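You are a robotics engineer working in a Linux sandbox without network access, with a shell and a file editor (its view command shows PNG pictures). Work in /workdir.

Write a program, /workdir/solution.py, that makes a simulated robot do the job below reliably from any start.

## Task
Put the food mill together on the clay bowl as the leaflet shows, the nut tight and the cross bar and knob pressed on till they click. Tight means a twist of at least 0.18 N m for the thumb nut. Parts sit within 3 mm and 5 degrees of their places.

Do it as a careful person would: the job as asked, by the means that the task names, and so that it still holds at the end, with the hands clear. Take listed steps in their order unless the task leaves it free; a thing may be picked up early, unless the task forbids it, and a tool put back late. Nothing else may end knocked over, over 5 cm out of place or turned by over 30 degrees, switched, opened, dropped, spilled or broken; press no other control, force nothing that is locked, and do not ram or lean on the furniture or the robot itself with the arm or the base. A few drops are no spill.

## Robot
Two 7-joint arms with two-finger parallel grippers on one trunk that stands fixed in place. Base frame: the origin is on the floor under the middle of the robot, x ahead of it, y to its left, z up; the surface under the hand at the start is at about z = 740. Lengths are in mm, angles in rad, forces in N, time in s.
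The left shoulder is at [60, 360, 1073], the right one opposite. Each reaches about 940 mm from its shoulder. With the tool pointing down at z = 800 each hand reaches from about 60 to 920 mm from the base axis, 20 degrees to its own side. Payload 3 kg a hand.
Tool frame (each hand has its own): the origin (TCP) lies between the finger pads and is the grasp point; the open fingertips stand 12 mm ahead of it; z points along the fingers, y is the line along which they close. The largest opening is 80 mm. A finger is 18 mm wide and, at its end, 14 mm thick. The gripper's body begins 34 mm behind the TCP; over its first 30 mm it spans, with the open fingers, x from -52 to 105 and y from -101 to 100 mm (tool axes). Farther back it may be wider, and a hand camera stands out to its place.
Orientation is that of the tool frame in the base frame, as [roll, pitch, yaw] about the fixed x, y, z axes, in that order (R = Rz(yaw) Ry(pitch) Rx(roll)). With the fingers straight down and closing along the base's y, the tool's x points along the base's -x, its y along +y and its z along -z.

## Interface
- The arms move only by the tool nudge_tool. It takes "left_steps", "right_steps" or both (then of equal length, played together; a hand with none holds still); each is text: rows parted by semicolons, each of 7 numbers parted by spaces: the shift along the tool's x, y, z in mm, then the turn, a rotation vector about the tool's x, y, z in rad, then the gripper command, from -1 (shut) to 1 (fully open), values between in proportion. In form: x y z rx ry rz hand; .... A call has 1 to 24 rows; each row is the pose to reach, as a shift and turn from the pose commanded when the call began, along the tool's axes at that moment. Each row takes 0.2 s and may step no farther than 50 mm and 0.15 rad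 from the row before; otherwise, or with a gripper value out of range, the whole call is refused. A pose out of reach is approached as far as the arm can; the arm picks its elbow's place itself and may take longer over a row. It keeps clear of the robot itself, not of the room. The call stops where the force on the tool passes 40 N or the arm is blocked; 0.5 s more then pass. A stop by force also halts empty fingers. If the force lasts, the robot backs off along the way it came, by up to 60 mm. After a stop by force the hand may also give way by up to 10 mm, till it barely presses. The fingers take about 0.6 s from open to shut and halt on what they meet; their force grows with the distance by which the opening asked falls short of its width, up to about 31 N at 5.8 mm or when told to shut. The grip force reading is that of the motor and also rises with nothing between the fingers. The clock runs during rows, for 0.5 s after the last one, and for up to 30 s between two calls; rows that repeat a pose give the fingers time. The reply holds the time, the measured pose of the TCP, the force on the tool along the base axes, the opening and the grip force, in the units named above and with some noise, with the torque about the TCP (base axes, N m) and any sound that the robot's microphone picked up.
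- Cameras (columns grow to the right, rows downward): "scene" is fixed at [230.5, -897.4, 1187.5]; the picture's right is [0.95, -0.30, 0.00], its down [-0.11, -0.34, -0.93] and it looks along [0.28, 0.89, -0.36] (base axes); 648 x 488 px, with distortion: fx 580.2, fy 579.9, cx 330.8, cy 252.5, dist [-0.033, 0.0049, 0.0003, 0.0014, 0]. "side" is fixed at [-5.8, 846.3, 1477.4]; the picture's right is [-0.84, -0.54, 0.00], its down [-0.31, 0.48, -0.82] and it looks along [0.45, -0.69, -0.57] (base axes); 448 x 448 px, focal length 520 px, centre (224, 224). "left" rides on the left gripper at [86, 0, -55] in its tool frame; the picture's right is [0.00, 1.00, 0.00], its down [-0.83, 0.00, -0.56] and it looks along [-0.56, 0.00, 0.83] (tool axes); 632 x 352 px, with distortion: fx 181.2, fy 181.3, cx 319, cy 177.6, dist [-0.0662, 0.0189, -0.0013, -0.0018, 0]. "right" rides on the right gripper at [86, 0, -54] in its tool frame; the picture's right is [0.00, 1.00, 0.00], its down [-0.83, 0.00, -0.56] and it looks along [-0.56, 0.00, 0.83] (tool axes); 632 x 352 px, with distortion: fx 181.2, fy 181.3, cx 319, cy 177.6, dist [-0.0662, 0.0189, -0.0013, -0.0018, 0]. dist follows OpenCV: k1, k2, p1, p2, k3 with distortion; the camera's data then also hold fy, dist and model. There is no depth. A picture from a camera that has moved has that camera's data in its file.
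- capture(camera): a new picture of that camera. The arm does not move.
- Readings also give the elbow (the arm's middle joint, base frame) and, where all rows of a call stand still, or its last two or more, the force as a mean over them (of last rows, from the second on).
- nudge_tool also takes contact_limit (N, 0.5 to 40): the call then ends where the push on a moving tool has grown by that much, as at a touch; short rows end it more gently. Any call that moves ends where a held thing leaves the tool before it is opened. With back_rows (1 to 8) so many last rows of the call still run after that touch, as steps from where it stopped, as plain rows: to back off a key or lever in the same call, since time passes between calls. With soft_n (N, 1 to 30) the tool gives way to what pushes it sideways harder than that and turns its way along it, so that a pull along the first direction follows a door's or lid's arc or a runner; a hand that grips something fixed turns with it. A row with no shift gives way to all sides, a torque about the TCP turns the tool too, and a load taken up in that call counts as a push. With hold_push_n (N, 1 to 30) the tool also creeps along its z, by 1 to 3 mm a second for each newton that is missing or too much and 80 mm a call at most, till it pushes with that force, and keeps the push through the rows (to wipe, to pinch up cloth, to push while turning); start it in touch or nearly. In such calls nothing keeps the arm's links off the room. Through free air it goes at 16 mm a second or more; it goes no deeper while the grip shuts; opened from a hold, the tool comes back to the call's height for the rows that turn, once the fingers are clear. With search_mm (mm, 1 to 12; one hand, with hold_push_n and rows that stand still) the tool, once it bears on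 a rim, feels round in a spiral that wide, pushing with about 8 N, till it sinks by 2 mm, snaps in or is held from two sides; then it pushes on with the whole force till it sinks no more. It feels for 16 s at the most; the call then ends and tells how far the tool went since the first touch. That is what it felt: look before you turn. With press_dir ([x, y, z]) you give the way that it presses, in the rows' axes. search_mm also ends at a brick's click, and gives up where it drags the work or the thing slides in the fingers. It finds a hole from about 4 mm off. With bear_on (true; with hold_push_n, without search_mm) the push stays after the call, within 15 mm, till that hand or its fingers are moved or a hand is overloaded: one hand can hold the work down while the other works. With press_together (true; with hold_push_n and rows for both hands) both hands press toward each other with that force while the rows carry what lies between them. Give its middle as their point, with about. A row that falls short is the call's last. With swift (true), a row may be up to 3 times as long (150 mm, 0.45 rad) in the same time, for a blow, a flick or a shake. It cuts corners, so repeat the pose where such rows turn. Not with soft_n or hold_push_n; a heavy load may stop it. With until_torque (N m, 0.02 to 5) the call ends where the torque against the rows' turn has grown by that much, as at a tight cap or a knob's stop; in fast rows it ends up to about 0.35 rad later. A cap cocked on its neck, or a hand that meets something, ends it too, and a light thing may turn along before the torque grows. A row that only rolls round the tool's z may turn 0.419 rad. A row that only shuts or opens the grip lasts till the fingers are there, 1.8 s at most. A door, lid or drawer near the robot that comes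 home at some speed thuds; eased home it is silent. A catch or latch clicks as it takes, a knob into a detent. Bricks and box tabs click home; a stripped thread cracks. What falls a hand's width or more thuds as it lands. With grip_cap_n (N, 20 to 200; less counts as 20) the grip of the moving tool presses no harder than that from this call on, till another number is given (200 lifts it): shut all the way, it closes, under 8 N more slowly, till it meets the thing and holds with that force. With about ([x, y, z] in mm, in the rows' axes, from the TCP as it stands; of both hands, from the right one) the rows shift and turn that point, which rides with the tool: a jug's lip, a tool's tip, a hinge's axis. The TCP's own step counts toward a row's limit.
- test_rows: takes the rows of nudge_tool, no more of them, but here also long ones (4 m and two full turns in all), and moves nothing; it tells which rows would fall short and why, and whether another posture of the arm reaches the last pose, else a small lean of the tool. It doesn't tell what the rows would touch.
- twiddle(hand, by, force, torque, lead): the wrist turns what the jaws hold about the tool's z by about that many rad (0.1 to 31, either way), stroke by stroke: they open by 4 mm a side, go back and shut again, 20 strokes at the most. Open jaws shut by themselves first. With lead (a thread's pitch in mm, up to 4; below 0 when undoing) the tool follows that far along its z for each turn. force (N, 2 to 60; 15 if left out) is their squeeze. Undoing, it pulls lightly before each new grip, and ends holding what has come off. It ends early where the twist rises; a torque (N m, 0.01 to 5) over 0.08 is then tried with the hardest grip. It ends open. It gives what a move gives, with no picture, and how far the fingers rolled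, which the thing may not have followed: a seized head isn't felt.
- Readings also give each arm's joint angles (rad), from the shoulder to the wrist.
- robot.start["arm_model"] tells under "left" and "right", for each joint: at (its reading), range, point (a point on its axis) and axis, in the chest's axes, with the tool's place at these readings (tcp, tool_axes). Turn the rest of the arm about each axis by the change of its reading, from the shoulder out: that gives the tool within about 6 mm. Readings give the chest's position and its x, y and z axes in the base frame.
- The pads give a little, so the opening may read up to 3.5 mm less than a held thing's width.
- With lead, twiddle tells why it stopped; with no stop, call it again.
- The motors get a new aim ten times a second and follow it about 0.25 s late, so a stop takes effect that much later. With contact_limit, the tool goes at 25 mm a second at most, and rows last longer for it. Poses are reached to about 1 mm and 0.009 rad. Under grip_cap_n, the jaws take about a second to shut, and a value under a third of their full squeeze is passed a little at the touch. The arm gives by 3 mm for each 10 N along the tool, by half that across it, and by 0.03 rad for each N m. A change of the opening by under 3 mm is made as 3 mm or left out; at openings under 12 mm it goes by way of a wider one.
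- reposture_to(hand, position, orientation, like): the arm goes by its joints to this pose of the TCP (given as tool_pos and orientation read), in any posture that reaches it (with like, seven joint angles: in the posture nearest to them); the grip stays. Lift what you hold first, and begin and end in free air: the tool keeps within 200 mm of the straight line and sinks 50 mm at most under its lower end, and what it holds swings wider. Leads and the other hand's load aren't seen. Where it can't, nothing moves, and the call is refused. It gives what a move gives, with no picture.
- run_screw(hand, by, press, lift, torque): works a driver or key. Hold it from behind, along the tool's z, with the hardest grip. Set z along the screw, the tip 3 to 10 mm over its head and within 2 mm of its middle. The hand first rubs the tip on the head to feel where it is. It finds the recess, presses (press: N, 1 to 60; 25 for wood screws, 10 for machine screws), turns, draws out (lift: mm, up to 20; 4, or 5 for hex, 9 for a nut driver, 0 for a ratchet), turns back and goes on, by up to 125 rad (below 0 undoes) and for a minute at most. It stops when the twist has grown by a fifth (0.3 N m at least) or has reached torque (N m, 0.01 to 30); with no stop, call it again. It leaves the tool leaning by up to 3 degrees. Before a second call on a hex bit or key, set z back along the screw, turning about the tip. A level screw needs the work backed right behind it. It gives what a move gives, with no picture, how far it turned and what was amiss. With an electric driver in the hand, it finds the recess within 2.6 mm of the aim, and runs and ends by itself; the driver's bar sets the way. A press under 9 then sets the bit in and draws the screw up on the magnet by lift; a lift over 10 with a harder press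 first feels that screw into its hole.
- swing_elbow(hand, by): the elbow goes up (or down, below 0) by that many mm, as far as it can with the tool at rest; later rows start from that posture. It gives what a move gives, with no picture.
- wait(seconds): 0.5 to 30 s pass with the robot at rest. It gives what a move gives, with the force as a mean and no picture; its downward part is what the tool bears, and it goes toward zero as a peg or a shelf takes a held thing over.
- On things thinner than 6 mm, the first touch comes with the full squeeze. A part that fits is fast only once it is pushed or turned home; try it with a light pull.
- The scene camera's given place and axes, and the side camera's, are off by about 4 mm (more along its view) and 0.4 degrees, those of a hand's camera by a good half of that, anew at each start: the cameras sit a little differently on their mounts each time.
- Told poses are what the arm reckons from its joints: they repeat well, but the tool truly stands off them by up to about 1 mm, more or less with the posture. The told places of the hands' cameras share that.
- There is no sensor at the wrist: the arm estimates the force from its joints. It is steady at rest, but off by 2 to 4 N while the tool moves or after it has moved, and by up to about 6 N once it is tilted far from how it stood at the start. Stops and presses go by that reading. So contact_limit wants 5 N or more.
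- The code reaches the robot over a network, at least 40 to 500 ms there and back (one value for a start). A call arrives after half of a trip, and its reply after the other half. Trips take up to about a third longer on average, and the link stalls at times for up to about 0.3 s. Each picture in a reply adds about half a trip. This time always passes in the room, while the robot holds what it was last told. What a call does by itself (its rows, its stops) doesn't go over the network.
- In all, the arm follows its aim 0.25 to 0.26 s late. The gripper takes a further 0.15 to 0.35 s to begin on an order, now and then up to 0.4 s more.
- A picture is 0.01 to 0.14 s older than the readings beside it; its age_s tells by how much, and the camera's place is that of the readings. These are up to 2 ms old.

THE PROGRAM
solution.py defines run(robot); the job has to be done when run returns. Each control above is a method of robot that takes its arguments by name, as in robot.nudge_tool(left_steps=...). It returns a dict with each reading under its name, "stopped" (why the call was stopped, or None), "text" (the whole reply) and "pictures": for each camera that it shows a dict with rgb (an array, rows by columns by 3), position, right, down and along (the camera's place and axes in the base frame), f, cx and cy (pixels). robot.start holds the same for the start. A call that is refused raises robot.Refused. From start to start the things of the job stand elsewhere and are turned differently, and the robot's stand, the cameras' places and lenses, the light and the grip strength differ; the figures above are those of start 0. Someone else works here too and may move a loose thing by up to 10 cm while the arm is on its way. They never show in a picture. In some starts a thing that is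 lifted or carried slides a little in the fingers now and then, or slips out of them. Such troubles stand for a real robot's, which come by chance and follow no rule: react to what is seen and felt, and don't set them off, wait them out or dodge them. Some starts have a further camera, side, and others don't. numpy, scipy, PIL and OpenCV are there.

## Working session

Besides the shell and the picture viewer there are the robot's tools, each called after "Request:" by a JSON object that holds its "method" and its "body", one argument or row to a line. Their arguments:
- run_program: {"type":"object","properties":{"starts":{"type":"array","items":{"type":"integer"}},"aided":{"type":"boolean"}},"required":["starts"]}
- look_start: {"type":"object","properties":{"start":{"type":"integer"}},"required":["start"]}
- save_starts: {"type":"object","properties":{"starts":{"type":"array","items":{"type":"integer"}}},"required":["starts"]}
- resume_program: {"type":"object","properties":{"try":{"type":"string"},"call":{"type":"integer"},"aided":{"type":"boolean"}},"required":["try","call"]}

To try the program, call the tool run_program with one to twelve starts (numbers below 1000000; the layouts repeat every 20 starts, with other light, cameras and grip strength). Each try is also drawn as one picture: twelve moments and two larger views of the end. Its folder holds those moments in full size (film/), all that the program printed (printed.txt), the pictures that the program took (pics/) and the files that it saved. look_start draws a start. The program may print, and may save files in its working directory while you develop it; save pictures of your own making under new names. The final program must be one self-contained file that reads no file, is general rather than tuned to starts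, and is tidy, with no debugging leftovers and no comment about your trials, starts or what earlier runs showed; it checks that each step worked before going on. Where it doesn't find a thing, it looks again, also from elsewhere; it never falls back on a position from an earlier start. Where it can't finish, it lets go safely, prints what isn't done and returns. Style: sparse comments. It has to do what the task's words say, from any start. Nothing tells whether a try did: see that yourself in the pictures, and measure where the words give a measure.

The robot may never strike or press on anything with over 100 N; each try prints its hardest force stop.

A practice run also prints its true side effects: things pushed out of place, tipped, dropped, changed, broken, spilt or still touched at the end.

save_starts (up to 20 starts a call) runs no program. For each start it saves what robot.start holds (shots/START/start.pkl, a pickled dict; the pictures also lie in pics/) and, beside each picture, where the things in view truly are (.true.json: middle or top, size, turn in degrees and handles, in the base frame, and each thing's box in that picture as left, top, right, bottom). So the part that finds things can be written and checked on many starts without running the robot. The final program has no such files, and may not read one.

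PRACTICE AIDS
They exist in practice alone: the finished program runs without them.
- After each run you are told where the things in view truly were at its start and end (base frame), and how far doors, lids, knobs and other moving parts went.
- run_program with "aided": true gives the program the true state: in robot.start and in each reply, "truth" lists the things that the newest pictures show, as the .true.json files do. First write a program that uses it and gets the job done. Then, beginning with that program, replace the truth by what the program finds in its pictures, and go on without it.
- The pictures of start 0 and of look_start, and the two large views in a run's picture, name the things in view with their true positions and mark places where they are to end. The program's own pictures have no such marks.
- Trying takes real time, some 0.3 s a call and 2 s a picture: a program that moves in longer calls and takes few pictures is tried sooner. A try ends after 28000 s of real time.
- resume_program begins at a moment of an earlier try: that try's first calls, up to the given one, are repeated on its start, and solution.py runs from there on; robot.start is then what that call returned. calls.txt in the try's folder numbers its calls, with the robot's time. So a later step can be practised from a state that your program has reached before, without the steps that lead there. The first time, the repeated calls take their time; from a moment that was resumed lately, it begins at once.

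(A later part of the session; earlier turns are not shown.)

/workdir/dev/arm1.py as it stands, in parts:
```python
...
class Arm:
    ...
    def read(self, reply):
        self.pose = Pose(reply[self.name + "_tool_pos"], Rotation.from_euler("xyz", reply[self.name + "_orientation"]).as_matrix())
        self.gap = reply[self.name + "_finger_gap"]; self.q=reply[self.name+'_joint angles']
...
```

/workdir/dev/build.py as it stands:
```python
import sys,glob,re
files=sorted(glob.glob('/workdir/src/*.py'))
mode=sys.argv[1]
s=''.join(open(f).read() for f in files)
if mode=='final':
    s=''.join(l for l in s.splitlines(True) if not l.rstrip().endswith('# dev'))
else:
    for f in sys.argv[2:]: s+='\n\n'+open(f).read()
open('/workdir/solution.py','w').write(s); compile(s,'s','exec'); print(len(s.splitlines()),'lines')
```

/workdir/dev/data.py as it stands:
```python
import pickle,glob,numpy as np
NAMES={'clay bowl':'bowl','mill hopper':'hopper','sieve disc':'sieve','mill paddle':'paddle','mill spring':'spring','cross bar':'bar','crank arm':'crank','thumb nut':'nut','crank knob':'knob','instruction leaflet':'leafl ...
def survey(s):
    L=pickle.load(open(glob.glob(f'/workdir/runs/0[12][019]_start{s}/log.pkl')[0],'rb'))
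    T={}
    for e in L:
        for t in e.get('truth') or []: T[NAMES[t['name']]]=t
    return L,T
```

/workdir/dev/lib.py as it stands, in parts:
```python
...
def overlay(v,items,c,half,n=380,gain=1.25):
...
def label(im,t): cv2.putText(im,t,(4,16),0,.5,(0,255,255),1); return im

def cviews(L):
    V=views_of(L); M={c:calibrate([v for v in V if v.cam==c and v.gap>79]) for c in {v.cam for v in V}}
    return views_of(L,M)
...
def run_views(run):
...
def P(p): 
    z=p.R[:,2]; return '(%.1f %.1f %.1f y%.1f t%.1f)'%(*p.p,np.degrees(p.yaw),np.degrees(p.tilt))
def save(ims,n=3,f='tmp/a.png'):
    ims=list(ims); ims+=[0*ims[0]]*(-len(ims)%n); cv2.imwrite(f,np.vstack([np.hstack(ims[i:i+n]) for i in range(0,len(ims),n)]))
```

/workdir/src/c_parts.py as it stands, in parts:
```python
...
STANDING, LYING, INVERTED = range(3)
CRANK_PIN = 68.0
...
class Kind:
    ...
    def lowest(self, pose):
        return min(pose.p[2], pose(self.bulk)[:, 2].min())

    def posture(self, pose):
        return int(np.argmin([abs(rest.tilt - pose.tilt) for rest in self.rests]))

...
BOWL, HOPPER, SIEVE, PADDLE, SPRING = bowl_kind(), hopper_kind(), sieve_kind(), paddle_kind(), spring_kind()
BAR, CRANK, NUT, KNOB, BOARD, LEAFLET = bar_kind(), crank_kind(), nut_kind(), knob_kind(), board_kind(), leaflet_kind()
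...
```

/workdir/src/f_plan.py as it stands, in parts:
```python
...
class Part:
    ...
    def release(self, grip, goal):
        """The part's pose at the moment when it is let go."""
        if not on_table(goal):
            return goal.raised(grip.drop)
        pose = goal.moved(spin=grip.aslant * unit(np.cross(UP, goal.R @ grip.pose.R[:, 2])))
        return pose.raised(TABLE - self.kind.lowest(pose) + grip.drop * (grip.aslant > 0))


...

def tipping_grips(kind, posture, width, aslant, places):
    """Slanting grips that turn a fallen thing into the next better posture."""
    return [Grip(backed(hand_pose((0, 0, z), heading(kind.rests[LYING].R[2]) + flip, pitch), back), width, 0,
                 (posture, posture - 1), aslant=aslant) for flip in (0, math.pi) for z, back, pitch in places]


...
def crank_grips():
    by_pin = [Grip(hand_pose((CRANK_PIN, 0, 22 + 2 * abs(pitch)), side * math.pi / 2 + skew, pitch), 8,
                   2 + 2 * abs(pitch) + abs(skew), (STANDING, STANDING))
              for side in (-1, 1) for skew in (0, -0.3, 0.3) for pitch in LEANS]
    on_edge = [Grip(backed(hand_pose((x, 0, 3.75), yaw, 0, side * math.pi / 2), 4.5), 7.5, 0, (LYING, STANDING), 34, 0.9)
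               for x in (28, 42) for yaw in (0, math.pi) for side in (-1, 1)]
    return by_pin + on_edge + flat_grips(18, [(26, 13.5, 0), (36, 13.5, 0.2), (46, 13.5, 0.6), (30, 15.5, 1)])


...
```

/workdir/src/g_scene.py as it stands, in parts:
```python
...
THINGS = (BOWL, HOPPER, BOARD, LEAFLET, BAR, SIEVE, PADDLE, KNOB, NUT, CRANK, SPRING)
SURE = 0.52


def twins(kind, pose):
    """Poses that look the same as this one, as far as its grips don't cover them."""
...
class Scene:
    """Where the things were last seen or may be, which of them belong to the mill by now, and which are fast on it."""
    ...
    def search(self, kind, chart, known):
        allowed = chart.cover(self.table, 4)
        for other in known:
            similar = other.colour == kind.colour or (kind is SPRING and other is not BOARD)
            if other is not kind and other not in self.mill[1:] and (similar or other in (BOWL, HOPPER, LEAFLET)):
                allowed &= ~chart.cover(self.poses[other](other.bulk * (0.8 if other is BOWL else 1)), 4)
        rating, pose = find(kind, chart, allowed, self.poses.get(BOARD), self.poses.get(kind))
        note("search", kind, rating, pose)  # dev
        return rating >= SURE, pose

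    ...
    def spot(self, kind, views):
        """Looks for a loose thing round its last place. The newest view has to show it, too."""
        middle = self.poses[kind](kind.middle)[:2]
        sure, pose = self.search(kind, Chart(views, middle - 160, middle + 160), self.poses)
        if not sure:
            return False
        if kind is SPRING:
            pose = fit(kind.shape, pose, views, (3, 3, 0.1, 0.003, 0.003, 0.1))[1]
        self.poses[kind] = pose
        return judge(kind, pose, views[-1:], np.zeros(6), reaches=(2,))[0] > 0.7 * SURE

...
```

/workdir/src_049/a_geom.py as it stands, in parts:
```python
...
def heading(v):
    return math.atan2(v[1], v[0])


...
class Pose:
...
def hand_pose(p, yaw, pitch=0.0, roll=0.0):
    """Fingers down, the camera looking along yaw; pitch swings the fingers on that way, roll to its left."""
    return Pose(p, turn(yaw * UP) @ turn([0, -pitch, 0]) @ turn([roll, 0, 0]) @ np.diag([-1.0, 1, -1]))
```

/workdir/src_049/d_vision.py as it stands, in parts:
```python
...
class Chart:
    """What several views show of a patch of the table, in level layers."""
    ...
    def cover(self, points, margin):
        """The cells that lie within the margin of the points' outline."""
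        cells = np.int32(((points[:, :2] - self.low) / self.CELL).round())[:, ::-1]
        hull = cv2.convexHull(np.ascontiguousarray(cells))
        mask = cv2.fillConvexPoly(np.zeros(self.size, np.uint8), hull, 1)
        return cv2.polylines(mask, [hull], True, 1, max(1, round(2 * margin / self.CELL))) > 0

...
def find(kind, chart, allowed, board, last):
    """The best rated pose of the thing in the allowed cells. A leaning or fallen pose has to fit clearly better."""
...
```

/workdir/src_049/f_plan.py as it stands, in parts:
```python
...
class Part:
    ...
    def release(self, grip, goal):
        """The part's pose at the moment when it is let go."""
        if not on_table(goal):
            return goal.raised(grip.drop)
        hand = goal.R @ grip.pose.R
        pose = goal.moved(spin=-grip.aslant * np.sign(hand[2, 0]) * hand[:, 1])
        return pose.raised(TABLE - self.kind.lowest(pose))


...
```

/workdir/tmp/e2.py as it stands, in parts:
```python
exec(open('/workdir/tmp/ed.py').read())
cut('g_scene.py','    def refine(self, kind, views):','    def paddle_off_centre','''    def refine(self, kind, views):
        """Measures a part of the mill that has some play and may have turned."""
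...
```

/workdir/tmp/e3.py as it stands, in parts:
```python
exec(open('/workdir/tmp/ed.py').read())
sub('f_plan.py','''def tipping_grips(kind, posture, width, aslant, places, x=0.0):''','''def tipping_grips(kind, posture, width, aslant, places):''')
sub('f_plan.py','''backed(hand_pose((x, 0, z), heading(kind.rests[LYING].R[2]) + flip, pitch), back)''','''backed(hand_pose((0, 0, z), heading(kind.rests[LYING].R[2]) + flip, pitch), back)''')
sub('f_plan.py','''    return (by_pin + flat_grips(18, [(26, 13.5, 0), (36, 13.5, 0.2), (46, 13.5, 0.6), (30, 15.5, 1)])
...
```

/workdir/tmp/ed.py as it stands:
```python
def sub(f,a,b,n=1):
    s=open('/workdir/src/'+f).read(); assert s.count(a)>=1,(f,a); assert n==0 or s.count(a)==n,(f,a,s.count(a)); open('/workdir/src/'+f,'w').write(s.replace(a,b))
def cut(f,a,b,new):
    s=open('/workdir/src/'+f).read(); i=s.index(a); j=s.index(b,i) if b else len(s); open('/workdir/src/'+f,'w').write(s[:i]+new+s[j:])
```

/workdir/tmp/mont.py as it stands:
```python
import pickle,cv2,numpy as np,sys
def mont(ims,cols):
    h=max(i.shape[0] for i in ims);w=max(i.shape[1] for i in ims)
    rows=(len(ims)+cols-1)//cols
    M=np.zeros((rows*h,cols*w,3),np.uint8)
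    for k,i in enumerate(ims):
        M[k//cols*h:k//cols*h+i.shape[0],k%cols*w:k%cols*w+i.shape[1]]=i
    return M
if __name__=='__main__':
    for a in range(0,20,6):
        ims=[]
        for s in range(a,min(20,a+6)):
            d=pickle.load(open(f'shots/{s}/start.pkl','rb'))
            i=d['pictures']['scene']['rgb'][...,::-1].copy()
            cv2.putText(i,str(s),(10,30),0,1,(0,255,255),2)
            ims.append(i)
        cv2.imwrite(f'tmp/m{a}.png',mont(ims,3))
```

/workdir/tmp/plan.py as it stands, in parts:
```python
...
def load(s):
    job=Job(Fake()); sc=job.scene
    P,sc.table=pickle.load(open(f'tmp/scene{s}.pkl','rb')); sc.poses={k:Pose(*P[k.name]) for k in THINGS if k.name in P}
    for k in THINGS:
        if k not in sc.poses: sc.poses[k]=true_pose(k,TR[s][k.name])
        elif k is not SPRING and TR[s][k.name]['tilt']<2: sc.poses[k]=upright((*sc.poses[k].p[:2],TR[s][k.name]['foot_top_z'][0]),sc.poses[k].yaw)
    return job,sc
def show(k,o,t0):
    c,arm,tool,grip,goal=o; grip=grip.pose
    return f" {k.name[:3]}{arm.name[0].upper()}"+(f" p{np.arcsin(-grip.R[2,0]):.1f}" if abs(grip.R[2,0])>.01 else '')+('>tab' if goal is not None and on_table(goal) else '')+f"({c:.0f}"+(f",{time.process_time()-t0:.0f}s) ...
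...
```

```bash
cd /workdir && grep -h 'search paddle' runs/051_start*/log.txt | head -60; cat src/b_shape.py
```

```text
  39.1 #21 search paddle 0.82 (564.4 -208.6 739.8 y163.4 t-0.1,0.1)  TRUE(564.0 -209.0 740 y163 t0)
 186.4 #82 search paddle 0.86 (564.1 -208.3 740.3 y163.4 t-0.2,0.1)  TRUE(564.0 -209.0 740 y163 t0)
 238.3 #104 search paddle 0.42 (366.7 213.4 782.7 y32.2 t28.9,43.2)  TRUE(344.0 177.0 683 y-169 t116)
 276.8 #124 search paddle 0.52 (366.2 213.8 782.1 y33.0 t28.1,43.6)  TRUE(344.0 177.0 683 y-169 t116)
 320.6 #132 search paddle 0.34 (364.1 213.7 784.1 y32.5 t29.0,43.5)  TRUE(344.0 177.0 683 y-169 t116)
 325.3 #136 search paddle 0.41 (365.0 214.1 784.1 y32.4 t28.5,43.0)  TRUE(344.0 177.0 683 y-169 t116)
 372.2 #158 search paddle 0.53 (366.1 213.5 781.9 y32.5 t28.4,43.0)  TRUE(344.0 177.0 683 y-169 t116)
 415.7 #166 search paddle 0.50 (367.3 213.3 783.3 y32.1 t28.1,43.0)  TRUE(344.0 177.0 683 y-169 t116)
 420.6 #170 search paddle 0.61 (367.2 213.6 783.7 y32.5 t28.1,43.0)  TRUE(344.0 177.0 683 y-169 t116)
 452.0 #189 search paddle 0.58 (331.1 215.8 783.3 y71.9 t-5.0,51.6)  TRUE(336.0 172.0 683 y-130 t116)
 476.7 #196 search paddle 0.52 (331.6 214.6 784.1 y71.2 t-4.6,50.7)  TRUE(336.0 172.0 683 y-130 t116)
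 481.5 #200 search paddle 0.47 (330.8 214.7 785.2 y71.2 t-4.9,50.9)  TRUE(336.0 172.0 683 y-130 t116)
 525.9 #222 search paddle 0.56 (330.9 215.1 782.0 y71.8 t-5.4,51.4)  TRUE(336.0 172.0 683 y-130 t116)
 567.3 #230 search paddle 0.55 (331.3 214.8 783.8 y71.7 t-5.3,50.7)  TRUE(336.0 172.0 683 y-130 t116)
 575.8 #237 search paddle 0.59 (331.7 215.7 783.7 y72.3 t-4.9,51.2)  TRUE(336.0 172.0 683 y-130 t116)
 602.5 #255 search paddle 0.69 (310.7 208.8 782.7 y102.3 t-30.3,41.9)  TRUE(336.0 173.0 683 y-100 t116)
 618.9 #262 search paddle 0.67 (310.8 208.4 783.1 y101.8 t-30.0,42.0)  TRUE(336.0 173.0 683 y-100 t116)
 665.4 #284 search paddle 0.88 (331.0 178.9 740.0 y2.5 t0.2,0.1)  TRUE(331.0 179.0 740 y2 t0)
  41.5 #21 search paddle 0.79 (752.8 -51.0 739.2 y10.2 t0.1,0.0)  TRUE(752.0 -49.0 740 y-170 t0)
 232.6 #110 search paddle 0.88 (752.4 -50.1 741.1 y10.2 t-0.4,0.3)  TRUE(752.0 -49.0 740 y-170 t0)
 275.1 #130 search paddle 0.57 (687.0 -64.7 782.3 y82.0 t-13.9,49.9)  TRUE(699.0 -106.0 683 y-120 t116)
 291.5 #138 search paddle 0.64 (686.8 -64.2 782.9 y81.9 t-13.9,49.9)  TRUE(699.0 -106.0 683 y-120 t116)
 342.4 #160 search paddle 0.37 (585.0 292.3 781.8 y-1.7 t47.7,20.0)  TRUE(544.0 279.0 683 y155 t116)
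 390.8 #182 search paddle 0.55 (583.1 293.8 782.5 y-3.8 t48.5,18.2)  TRUE(544.0 279.0 683 y155 t116)
 434.0 #190 search paddle 0.46 (583.6 293.9 783.8 y-4.3 t47.8,17.6)  TRUE(544.0 279.0 683 y155 t116)
 438.9 #194 search paddle 0.42 (582.6 293.9 782.0 y-3.7 t48.2,18.1)  TRUE(544.0 279.0 683 y155 t116)
 491.5 #218 search paddle 0.56 (583.3 293.5 782.0 y-3.8 t48.4,18.3)  TRUE(544.0 279.0 683 y155 t116)
 537.8 #227 search paddle 0.62 (583.8 294.6 783.8 y-3.5 t47.9,17.9)  TRUE(544.0 279.0 683 y155 t116)
 571.7 #245 search paddle 0.55 (551.6 424.7 783.1 y57.3 t7.7,51.0)  TRUE(546.0 383.0 683 y-145 t116)
 596.9 #253 search paddle 0.70 (552.0 425.1 784.1 y56.7 t8.2,50.3)  TRUE(546.0 383.0 683 y-145 t116)
 635.3 #274 search paddle 0.94 (544.7 493.6 739.8 y121.0 t0.0,0.2)  TRUE(545.0 494.0 740 y121 t0)
  46.7 #21 search paddle 0.77 (614.0 -112.7 739.7 y159.4 t0.0,0.0)  TRUE(615.0 -111.0 740 y-21 t0)
 288.6 #117 search paddle 0.86 (614.5 -111.4 739.7 y159.5 t0.0,0.2)  TRUE(615.0 -111.0 740 y-21 t0)
 334.7 #138 search paddle 0.69 (552.2 -280.9 782.6 y-148.6 t-29.1,-42.5)  TRUE(577.0 -245.0 683 y10 t116)
 348.0 #145 search paddle 0.73 (552.5 -280.8 782.8 y-148.7 t-29.2,-42.5)  TRUE(577.0 -245.0 683 y10 t116)
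 395.9 #166 search paddle 0.41 (654.2 -65.0 782.8 y-17.8 t51.7,5.7)  TRUE(613.0 -70.0 683 y140 t116)
 446.5 #187 search paddle 0.55 (654.8 -66.0 781.3 y-18.1 t51.4,5.7)  TRUE(613.0 -70.0 683 y140 t116)
 497.7 #197 search paddle 0.64 (655.2 -66.6 783.1 y-18.3 t51.3,5.5)  TRUE(613.0 -70.0 683 y140 t116)
 535.6 #216 search paddle 0.42 (647.6 -46.6 782.6 y9.9 t43.3,28.7)  TRUE(614.0 -70.0 683 y170 t116)
 583.0 #237 search paddle 0.47 (647.9 -47.3 782.0 y11.7 t41.8,30.1)  TRUE(614.0 -70.0 683 y170 t116)
 623.0 #243 search paddle 0.39 (648.6 -48.7 782.2 y12.0 t41.5,30.6)  TRUE(614.0 -70.0 683 y170 t116)
 682.1 #264 search paddle 0.45 (649.0 -47.3 782.0 y11.5 t42.1,29.7)  TRUE(614.0 -70.0 683 y170 t116)
 722.7 #270 search paddle 0.38 (647.4 -46.8 782.6 y11.8 t41.8,29.8)  TRUE(614.0 -70.0 683 y170 t116)
  47.7 #21 search paddle 0.70 (641.6 -133.6 739.6 y9.4 t0.1,0.1)  TRUE(642.0 -134.0 740 y9 t0)
 185.2 #69 search paddle 0.83 (641.9 -133.8 740.1 y9.2 t-0.0,-0.1)  TRUE(642.0 -134.0 740 y9 t0)
 230.4 #89 search paddle 0.62 (519.5 -260.0 782.7 y-143.2 t-25.2,-45.2)  TRUE(540.0 -222.0 683 y-165 t116)
 249.3 #96 search paddle 0.52 (520.3 -259.5 782.8 y-141.3 t-23.8,-45.6)  TRUE(540.0 -222.0 683 y-165 t116)
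 256.3 #100 search paddle 0.59 (520.0 -259.5 783.1 y-142.1 t-24.3,-45.2)  TRUE(540.0 -222.0 683 y-165 t116)
 309.2 #123 search paddle 0.86 (527.9 -171.4 739.9 y35.7 t-0.0,0.0)  TRUE(528.0 -171.0 740 y-145 t0)
  46.4 #21 search paddle 0.79 (578.2 -99.0 739.4 y83.3 t0.1,-0.3)  TRUE(578.0 -96.0 740 y-96 t0)
 333.9 #134 search paddle 0.75 (577.9 -99.6 739.9 y84.2 t0.2,0.1)  TRUE(578.0 -96.0 740 y-96 t0)
 430.4 #161 search paddle 0.80 (577.4 -98.2 740.2 y84.1 t-0.2,0.1)  TRUE(578.0 -96.0 740 y-96 t0)
 489.5 #176 search paddle 0.96 (577.8 -97.5 739.4 y83.7 t-0.2,0.6)  TRUE(578.0 -96.0 740 y-96 t0)
 548.5 #198 search paddle 0.63 (497.6 -110.1 785.6 y98.7 t-20.6,45.9)  TRUE(515.0 -147.0 688 y-96 t117)
 566.2 #206 search paddle 0.65 (497.0 -108.8 786.0 y99.5 t-20.6,45.7)  TRUE(515.0 -147.0 688 y-96 t117)
 599.5 #223 search paddle 0.69 (505.4 -133.7 782.6 y147.2 t-50.8,8.4)  TRUE(548.0 -140.0 683 y-55 t116)
 612.1 #230 search paddle 0.62 (505.2 -133.5 782.9 y146.5 t-50.6,8.4)  TRUE(548.0 -140.0 683 y-55 t116)
 642.3 #248 search paddle 0.68 (505.0 -134.8 782.8 y147.1 t-51.0,8.6)  TRUE(547.0 -141.0 683 y-55 t116)
 667.0 #255 search paddle 0.64 (505.8 -136.1 785.1 y145.9 t-50.7,8.3)  TRUE(547.0 -141.0 683 y-55 t116)
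 716.6 #277 search paddle 0.89 (524.1 -118.3 739.4 y155.7 t-0.3,0.2)  TRUE(524.0 -117.0 740 y-24 t0)


# ---------------------------------------------------------------- edge models

class Shape:
    """The edges of a part in its own frame: z up its axis, the origin in its underside."""

    def __init__(self):
        self.points, self.tangents, self.facing, self.averted = np.zeros((4, 0, 3))
        self.bands = np.zeros((0, 5))
        self.discs = np.zeros((0, 4))
        self.plates = []
        self.wells = []

    def curve(self, points, tangents, facing=0.0, averted=0.0):
        """An edge that shows where one face looks at the eye and the other away from it."""
        self.points = np.vstack([self.points, points])
        self.tangents = np.vstack([self.tangents, unit(tangents)])
        self.facing = np.vstack([self.facing, facing * np.ones_like(points)])
        self.averted = np.vstack([self.averted, averted * np.ones_like(points)])
        return self

    def line(self, a, b, facing=(0, 0, 0), step=1.5):
        a, b = vec(*a), vec(*b)
        n = max(1, round((norm(b - a) - 1) / step))
        share = (np.arange(n)[:, None] + 1) / (n + 1)
        return self.curve(a + share * (b - a), np.tile(b - a, (n, 1)), vec(*facing))

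    def ring(self, r, z, at=(0, 0), faces=(), span=(0, 2 * math.pi), rise=0.0):
        n = max(4, int(np.clip(4 * round(r), 20, 140) * (span[1] - span[0]) / 2 / math.pi))
        share = (np.arange(n) + 0.5) / n
        a = span[0] + share * (span[1] - span[0])
        radial = np.c_[np.cos(a), np.sin(a), np.zeros(n)]
        along = np.cross(UP, radial) * r * (span[1] - span[0]) + rise * UP
        normals = [out * radial + up * UP for out, up in faces]
        return self.curve(vec(*at, z) + r * radial + np.outer(share * rise, UP), along, *normals)

    def lathe(self, profile, at=(0, 0), solid=True, step=1.5):
        for (r0, z0), (r1, z1) in zip(profile, profile[1:]):
            if z1 > z0:
                n = max(1, round((z1 - z0) / step))
                share = (np.arange(n) + 0.5) / n
                rows = np.c_[np.tile(at, (n, 1)), r0 + share * (r1 - r0), z0 + share * (z1 - z0)]
                self.bands = np.vstack([self.bands, np.c_[rows, np.full(n, (r1 - r0) / (z1 - z0))]])
                if solid:
                    self.discs = np.vstack([self.discs, rows, [*at, r0, z0], [*at, r1, z1]])
        return self

    def rounded(self, profile):
        """A turned body of which nothing but the outline shows."""
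        faces = [(0, -1)] + [(z1 - z0, r0 - r1) for (r0, z0), (r1, z1) in zip(profile, profile[1:])] + [(0, 1)]
        for (r, z), below, above in zip(profile, faces, faces[1:]):
            if below[0] * above[1] > below[1] * above[0]:
                self.ring(r, z, faces=(below, above)).ring(r, z, faces=(above, below))
        return self.lathe(profile)

    def outline(self, corners, z, step=1.5):
        for a, b in zip(corners, corners[1:] + corners[:1]):
            self.line((*a, z), (*b, z), step=step)
        return self

    def plate(self, corners, z0, z1, step=1.5):
        """A convex plate; its corners run anticlockwise."""
        self.outline(corners, z1, step)
        for a, b in zip(corners, corners[1:] + corners[:1]):
            self.line((*a, z0), (*b, z0), unit(vec(b[1] - a[1], a[0] - b[0], 0)), step)
        self.plates.append((np.array(corners, float), z1))
        return self

    def hides(self, points, eye):
        rays = eye - points
        rise = np.where(np.abs(rays[:, 2]) < 1e-3, 1e-3, rays[:, 2])

        def crossing(z):
            share = (z - points[:, 2, None]) / rise[:, None]
            between = (share * np.abs(rise[:, None]) > 0.4) & (share < 1)
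            return points[:, None, :2] + share[..., None] * rays[:, None, :2], between

        xy, between = crossing(self.discs[:, 3])
        hidden = (between & (((xy - self.discs[:, :2]) ** 2).sum(2) < (self.discs[:, 2] - 0.25) ** 2)).any(1)
        for corners, z in self.plates:
            xy, between = crossing(z)
            side, off = unit(np.roll(corners, -1, 0) - corners), xy - corners
            hidden |= between[:, 0] & (side[:, 0] * off[..., 1] - side[:, 1] * off[..., 0] > -0.3).all(1)
        for r_in, r_out, z in self.wells:
            xy, between = crossing(z)
            inside = np.hypot(points[:, 0], points[:, 1]) < r_in
            reach = np.linalg.norm(xy[:, 0], axis=1)
            hidden |= between[:, 0] & np.where(inside, reach > r_in - 1, reach < r_out + 1)
        return hidden

    def edges(self, eye):
        """Points and tangents of all edges as seen from the eye, and which of them show."""
        at, r, z, slope = self.bands[:, :2], *self.bands[:, 2:].T
        to_eye = eye[:2] - at
        cosine = (r + slope * (eye[2] - z)) / np.maximum(np.linalg.norm(to_eye, axis=1), 1e-6)
        points, tangents = [self.points], [self.tangents]
        shown = [(((eye - self.points) * self.facing).sum(1) >= 0) & (((eye - self.points) * self.averted).sum(1) <= 0)]
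        for side in (-1, 1):
            a = np.arctan2(to_eye[:, 1], to_eye[:, 0]) + side * np.arccos(np.clip(cosine, -1, 1))
            points.append(np.c_[at[:, 0] + r * np.cos(a), at[:, 1] + r * np.sin(a), z])
            tangents.append(unit(np.cross(np.c_[np.cos(a), np.sin(a), -slope], eye - points[-1])))
            shown.append(np.abs(cosine) < 0.98)
        points = np.vstack(points)
        return points, np.vstack(tangents), np.hstack(shown) & ~self.hides(points, eye)


def box(x0, x1, y0, y1):
    return [(x0, y0), (x1, y0), (x1, y1), (x0, y1)]


def slab(x0, x1, y0, y1, z, step=5):
    """Points on a level rectangle."""
    xs, ys = (np.linspace(a, b, math.ceil((b - a) / step) + 1) for a, b in ((x0, x1), (y0, y1)))
    return np.array(list(itertools.product(xs, ys, [z])))


def turned(profile, at=(0, 0), step=5):
    """Points on a turned surface."""
    line = np.vstack([np.linspace(a, b, math.ceil(math.dist(a, b) / step) + 1) for a, b in zip(profile, profile[1:])])
    return np.array([vec(*at, z) + r * level(a) for r, z in line
                     for a in np.linspace(0, 2 * math.pi, math.ceil(7 * r / step) + 2)[1:]])
```

```bash
cd /workdir && cat > tmp/lp.py <<'E'
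exec(open('dev/lib.py').read())
cases=[]
for run in ('051_start56','051_start63','051_start90','051_start91'):
    L=pickle.load(open(f'runs/{run}/log.pkl','rb')); R=run_views(run)
    for e in L:
        if e['tag']=='note' and e['a'][0]=='search' and e['a'][1]=='paddle':
            pose=Pose(*e['a'][3])
            if pose.tilt>1.5:
                V=[d for d in R if e['n']-7<=d['n']<=e['n']][-3:]
                cases.append((run,e['n'],e['a'][2],pose,[d['v'] for d in V]))
print(len(cases))
pickle.dump([(a,b,c,(d.p,d.R),[v.__dict__|{k:(getattr(v,k).p,getattr(v,k).R) for k in ('tool','mount','pose')} for v in V]) for a,b,c,d,V in cases[::2]],open('tmp/lp.pkl','wb'))
ims=[]
for run,n,r,pose,V in sorted(cases,key=lambda c:c[2])[:6]:
    ims.append(label(overlay(V[-1],[(PADDLE.shape,pose)],pose(PADDLE.middle),75,n=440),'%s %d %.2f'%(run,n,r)))
save(ims)
E
python3 tmp/lp.py
```

```text
34
```

View /workdir/tmp/a.png

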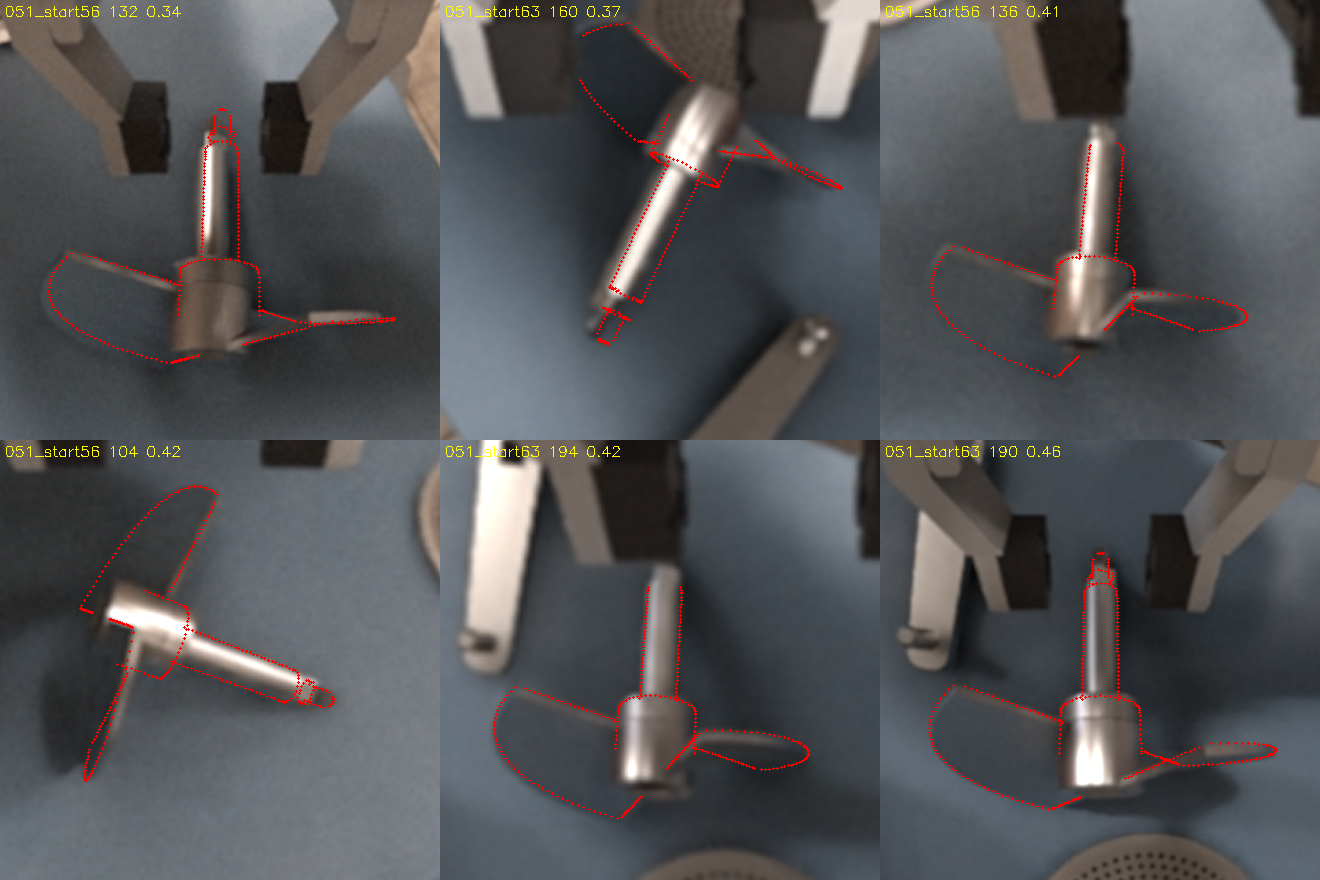

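```bash
cd /workdir && cat tmp/det.py; cat dev/data.py; cat > tmp/lp2.py <<'E'
exec(open('dev/lib.py').read())
for s in map(int,sys.argv[1:]):
    L,T=survey(s); V=cviews([e for e in L if e['tag']=='survey'])
    sc=Scene(); sc.survey(V); chart=Chart(V,(150,-700),(1150,800)); p=sc.poses.pop(PADDLE)
    allowed=chart.cover(sc.table,4)&~chart.cover(p(PADDLE.bulk),40)
    for o in sc.poses:
        if o.colour=='steel' or o in (BOWL,HOPPER,LEAFLET): allowed&=~chart.cover(sc.poses[o](o.bulk*(0.8 if o is BOWL else 1)),4)
    r,pose=find(PADDLE,chart,allowed,sc.poses.get(BOARD),None)
    a2=chart.cover(sc.table,4)&~chart.cover(p(PADDLE.bulk),40)
    r2,pose2=find(PADDLE,chart,a2,sc.poses.get(BOARD),None)
    print(s,'%.2f'%r,pose and P(pose),'unmasked %.2f'%r2,pose2 and P(pose2),flush=True)
E
(python3 tmp/lp2.py 20 22 24 26 & python3 tmp/lp2.py 21 27 33 35; wait)
```

```text
exec(open('dev/lib.py').read())
def note(tag,k,r,p): R[k]=(r,p)
for s in map(int,sys.argv[1:]):
    L,T=survey(s); t0=time.process_time(); V=cviews(L); R={}
    sc=Scene(); sc.survey(V); out=''
    pickle.dump(({k.name:(p.p,p.R) for k,p in sc.poses.items()},sc.table),open(f'tmp/scene{s-20}.pkl','wb'))
    for k in THINGS:
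        r,q=R[k]
        e=q(k.middle)-T[k.name]['centre']; dy=np.degrees(wrap(q.yaw-np.radians(T[k.name]['yaw']),2*np.pi/k.turns))
        if r<0.7 or q.tilt>.05 or norm(e[:2])>4 or (k.turns<24 and abs(dy)>3) or k is SPRING: out+=f" {k.name[:3]} {r:.2f} {norm(e[:2]):.0f},{e[2]:.0f}"+(f",{dy:.0f}" if k.turns<24 else '')+(f" t{np.degrees(q.tilt):.0f}/{T[k.name]['tilt']}" if q.tilt>.05 else '')+'|'
    print(s,'%.0fs'%(time.process_time()-t0),out,flush=True)
import pickle,glob,numpy as np
NAMES={'clay bowl':'bowl','mill hopper':'hopper','sieve disc':'sieve','mill paddle':'paddle','mill spring':'spring','cross bar':'bar','crank arm':'crank','thumb nut':'nut','crank knob':'knob','instruction leaflet':'leaflet','wide drying board':'board'}
def survey(s):
    L=pickle.load(open(glob.glob(f'/workdir/runs/0[12][019]_start{s}/log.pkl')[0],'rb'))
    T={}
    for e in L:
        for t in e.get('truth') or []: T[NAMES[t['name']]]=t
    return L,T
21 0.20 (341.8 790.7 740.0 y65.0 t0.0) unmasked 0.37 (326.2 324.3 740.5 y90.7 t0.3)
20 0.31 (303.2 703.3 740.3 y-179.4 t0.3) unmasked 0.40 (347.6 302.6 740.0 y80.8 t0.2)
27 0.29 (845.4 -223.0 781.3 y133.6 t115.5) unmasked 0.42 (513.8 342.7 739.0 y68.3 t0.1)
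22 0.23 (410.2 -358.7 746.0 y2.5 t0.1) unmasked 0.35 (342.2 295.5 739.0 y115.1 t0.2)
24 0.24 (423.8 -55.2 746.7 y96.7 t0.1) unmasked 0.36 (500.6 127.9 739.3 y179.5 t0.3)
33 0.21 (412.4 -91.5 755.0 y144.2 t0.3) unmasked 0.32 (440.9 264.5 739.1 y64.2 t0.3)
26 0.22 (572.6 -189.2 741.3 y94.9 t0.5) unmasked 0.36 (460.2 47.3 739.0 y104.1 t0.0)
35 0.20 (368.7 -194.6 754.6 y154.9 t0.2) unmasked 0.37 (383.6 46.6 739.1 y88.5 t0.5)
```

```bash
cd /workdir && python3 - <<'E'
exec(open('tmp/ed.py').read())
sub('g_scene.py','''SURE = 0.52


''','''

def sure_rating(kind, pose):
    """The rating from which a thing counts as found. The blades of a fallen paddle hardly show."""
    return 0.38 if kind is PADDLE and pose and kind.posture(pose) == LYING else 0.52


''')
sub('g_scene.py','return rating >= SURE, pose','return rating >= sure_rating(kind, pose), pose')
sub('g_scene.py','> 0.7 * SURE','> 0.7 * sure_rating(kind, pose)')
sub('f_plan.py','''def tipping_grips(kind, posture, width, aslant, places):''','''def tipping_grips(kind, posture, width, aslant, places, x=0.0):''')
sub('f_plan.py','hand_pose((0, 0, z), heading(kind.rests','hand_pose((x, 0, z), heading(kind.rests')
cut('f_plan.py','    on_edge = [','    return by_pin','    on_edge = tipping_grips(CRANK, LYING, 8, 0.45, [(20, 7, -1.15), (20, 8, 0.8)], CRANK_PIN)\n')
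sub('f_plan.py','TABLE - self.kind.lowest(pose) + grip.drop * (grip.aslant > 0))','TABLE - self.kind.lowest(pose))')
E
grep -n 'SURE' src/*.py tmp/plan.py tmp/cov.py; sed -n 1,14p src/g_scene.py; cat tmp/cov.py; cat tmp/plan.py
```

```text
# ---------------------------------------------------------------- the scene

THINGS = (BOWL, HOPPER, BOARD, LEAFLET, BAR, SIEVE, PADDLE, KNOB, NUT, CRANK, SPRING)


def sure_rating(kind, pose):
    """The rating from which a thing counts as found. The blades of a fallen paddle hardly show."""
    return 0.38 if kind is PADDLE and pose and kind.posture(pose) == LYING else 0.52


def twins(kind, pose):
    """Poses that look the same as this one, as far as its grips don't cover them."""
__name__='x'
exec(open('tmp/plan.py').read())
rng=np.random.default_rng(int(sys.argv[1]))
def landing(s,kind,rest):
    job,sc=load(s); b=sc.poses[BOWL].p; sc.hopper_yaw=np.radians(270 if rng.random()<.6 else 100)
    for k,part in PARTS.items():
        if k is kind: break
        sc.poses[k]=sc.seats(part)[0]; sc.mill=[*(sc.mill or [BOWL]),k]
    p0=sc.poses[kind].p; cloud=sc.cloud(without=[kind]); T=KDTree(cloud); B=sc.poses[BOARD]
    for _ in range(300):
        p=p0+unit(b-p0)*rng.uniform(0,140)+rng.normal(0,30 if rest else 12,3)
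        yaw=rng.uniform(0,6.3) if kind is not BAR else sc.poses[kind].yaw+rng.normal(0,.3)
        pose=upright((*p[:2],0),yaw)@kind.rests[rest]
        q=np.abs(B.inv(pose(kind.middle))); on=q[0]<130 and q[1]<70
        if on: pose=pose.raised(15 if kind is BAR else 7)
        pts=pose(kind.bulk); pts=pts[pts[:,2]>(760 if kind is BAR else 750)] if on else pts
        if T.query(pts)[0].min()>3 and norm((pose.p-b)[:2])>75: break
    sc.poses[kind]=pose
    return job,sc,f'{s} {P(pose)} {"ON" if on else ""} room {KDTree(cloud[cloud[:,2]>749-9*(not on)][:,:2]).query(pose(kind.bulk)[:,:2])[0].min():.0f} mill {norm((pose(kind.middle)-b)[:2]):.0f}'
for a in sys.argv[3:]:
    kind=globals()[a[:-1]]; rest=int(a[-1]); bad=[]
    for it in range(int(sys.argv[2])):
        job,sc,out=landing(it%20,kind,rest)
        if not job.takings(PARTS[kind],sc.poses[kind]): bad.append(out)
    print(a,len(bad),'of',sys.argv[2]); print(''.join('    '+b+'\n' for b in bad[:8]),end='',flush=True)
exec(open('dev/lib.py').read())
TR=pickle.load(open('tmp/truth.pkl','rb'))
def note(*a): pass
class Fake:
    class Refused(Exception): pass
    def __init__(s): s.start={'chest position':np.array([0,0,1073.]),**{n+'_tool_pos':[400,0,1100] for n in ('left','right')},**{n+'_joint angles':[0]*7 for n in ('left','right')},**{n+'_orientation':[3.14,0,3.14] for n in ('left','right')}}
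def true_pose(k,t):
    R=turn(np.radians(t['yaw'])*UP)
    p=vec(*t['centre'])-R@k.middle; p[2]=t['foot_top_z'][0]; return Pose(p,R)
Arm.reaches=lambda s,*a:True
Job.make_way=lambda s,a:None
def load(s):
    job=Job(Fake()); sc=job.scene
    P,sc.table=pickle.load(open(f'tmp/scene{s}.pkl','rb')); sc.poses={k:Pose(*P[k.name]) for k in THINGS if k.name in P}
    for k in THINGS:
        if k not in sc.poses: sc.poses[k]=true_pose(k,TR[s][k.name])
        elif k is not SPRING and TR[s][k.name]['tilt']<2: sc.poses[k]=upright((*sc.poses[k].p[:2],TR[s][k.name]['foot_top_z'][0]),sc.poses[k].yaw)
    return job,sc
def show(k,o,t0):
    c,arm,tool,grip,goal=o; grip=grip.pose
    return f" {k.name[:3]}{arm.name[0].upper()}"+(f" p{np.arcsin(-grip.R[2,0]):.1f}" if abs(grip.R[2,0])>.01 else '')+('>tab' if goal is not None and on_table(goal) else '')+f"({c:.0f}"+(f",{time.process_time()-t0:.0f}s)" if time.process_time()-t0>2 else ')')
if __name__=='__main__':
  for s in map(int,sys.argv[1:]):
    job,sc=load(s); t0=time.process_time(); out=f'{s}'
    try:
        for _ in range(3):
            sc.hopper_yaw=job.choose_hopper_yaw(); out+=f' yaw {np.degrees(sc.hopper_yaw):.0f} {time.process_time()-t0:.0f}s:'
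            part=job.barred_part()
            if part is None: break
            t0=time.process_time(); o=job.plan(part); out+=' BARRED'+show(part.kind,o,t0); sc.poses[part.kind]=o.goal
        for k,part in PARTS.items():
            for _ in range(3):
                t0=time.process_time(); o=job.plan(part); sc.poses[k]=o.goal; out+=show(k,o,t0)
                if o.goal.p[2]>770: break
            sc.mill=[*(sc.mill or [BOWL]),k]
        o=job.takings(MILL_BY_BAR,sc.poses[BAR]); out+=' mill'+(show(BAR,o[0],time.process_time()) if o else ' NONE')
    except Trouble as e: out+=f' FAIL {e}'
    print(out,flush=True)
```

```bash
cd /workdir && (python3 tmp/plan.py 0 1 2 3 4 5 6 7 8 9 > tmp/p0.txt & python3 tmp/plan.py 10 11 12 13 14 15 16 17 18 19 > tmp/p1.txt; wait; cat tmp/p0.txt tmp/p1.txt); python3 tmp/cov.py 1 20 CRANK1; python3 dev/build.py dev dev/hooks.py; awk 'length>120 && !/# dev$/' src/*.py
```

```text
0 yaw 285 37s: hopL(2) sieR(4) padR(4,2s) sprL p-0.2(4) barR(3) craR>tab(6,12s) craR(2) nutR(2) knoR(2) mill barL(2)
1 yaw 105 42s: hopL(3) sieR(5) padL(4) sprR(3) barL(3) craR(3) nutR(2,2s) knoR(3,2s) mill barR(2)
2 yaw 255 25s: BARRED craL p-0.2>tab(7,4s) yaw 90 31s: hopL(3) sieR(4) padR(4) sprR(3) barL(3) craR(2) nutR(2) knoR p-0.5(5) mill barR(1)
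3 yaw 285 17s: hopL(4) sieL(4) padL p-0.2(5) sprL(3) barL p0.2(4) craL(4) nutR p0.2(4) knoR p0.2(3) mill barL(1)
4 yaw 255 10s: hopL(3) sieL(5) padR p-0.2(6) sprL p-1.2>tab(7,6s) sprL(3) barL(3) craR p0.2(4) nutL p0.2(4) knoR(3) mill barL(1)
5 yaw 105 31s: hopL(2) sieR(4) padR(4) sprR p0.2(5) barL(3) craL(2) nutR(2) knoR(2) mill barR(1)
6 yaw 300 21s: BARRED padL p-0.6>tab(12,7s) yaw 105 38s: hopL(2) sieL(4) padL(4) sprR(3) barR(3) craR p-0.5(7) nutR(2) knoR(2) mill barR(2)
7 yaw 255 9s: hopL(4) sieL(5) padL(5) sprL(3) barR p0.2(6) craL p-0.5(6) nutR p0.2(4) knoR(3) mill barL(2)
8 yaw 105 31s: hopL(3) sieR(4) padR(4) sprL(3) barR(3) craR(2) nutL(2) knoR(2) mill barR(1)
9 yaw 270 26s: hopL(3) sieL(5) padR(4,2s) sprL(3) barL(5) craL(3) nutR(2) knoR(2) mill barL(1)
10 yaw 270 16s: hopL(3) sieR(7) padL(4,2s) sprL(3) barL p0.2(3) craL(2) nutL(2) knoL(2,3s) mill barL(1)
11 yaw 90 34s: hopL(3) sieR(4) padR(4) sprR(3) barL(3) craL p0.2(5) nutR p0.2(4) knoR(2,3s) mill barR(1)
12 yaw 270 32s: hopL(3) sieL(5) padR(4,2s) sprR(3) barL(3) craR(3) nutR(2) knoR(2) mill barL(1)
13 yaw 255 34s: hopL(3) sieL(4) padL(4,2s) sprR p0.2(4) barL(4) craL(2) nutL(2) knoR(2,2s) mill barL(1)
14 yaw 270 47s: hopL(3) sieR(4) padL(4) sprR(4) barR(3) craL(2) nutR(2) knoR(2) mill barL(1)
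15 yaw 105 39s: hopL(3) sieL(4) padR(4) sprR p0.2(3) barR(3) craR(2) nutR(2) knoL(2,2s) mill barR(1)
16 yaw 90 34s: hopL(3) sieR(4) padR(4,2s) sprL p0.2(4) barL(3) craR(2) nutR(2) knoR(2) mill barR(1)
17 yaw 270 26s: hopL(3) sieL(4) padL(4) sprL(3,2s) barL p0.2(3) craR>tab(7,13s) craL(2) nutR(3) knoL(2,3s) mill barL(1)
18 yaw 285 28s: hopL(3) sieL(4) padL(4) sprL(3,2s) barL(3) craR(3) nutR(2) knoR(2) mill barL(2)
19 yaw 270 21s: hopL(3) sieL(4) padL(5) sprL(3) barL(3) craR(3) nutR(3) knoR(2) mill barL(1)
CRANK1 8 of 20
    0 (584.1 -41.3 751.3 y152.8 t90.0)  room 12 mill 147
    1 (373.0 220.8 751.3 y-165.7 t90.0)  room 49 mill 189
    2 (678.5 -54.0 751.3 y175.1 t90.0)  room 1 mill 134
    3 (534.7 130.3 751.3 y58.0 t90.0)  room 22 mill 138
    7 (501.3 -116.4 758.3 y-28.2 t90.0) ON room 5 mill 315
    8 (405.6 69.2 751.3 y76.4 t90.0)  room 68 mill 167
    10 (463.3 91.7 751.3 y123.4 t90.0)  room 28 mill 178
    12 (378.9 39.7 751.3 y73.4 t90.0)  room 4 mill 161
2081 lines
```

```bash
cd /workdir && python3 dev/build.py dev dev/hooks.py
```

```text
2081 lines
```

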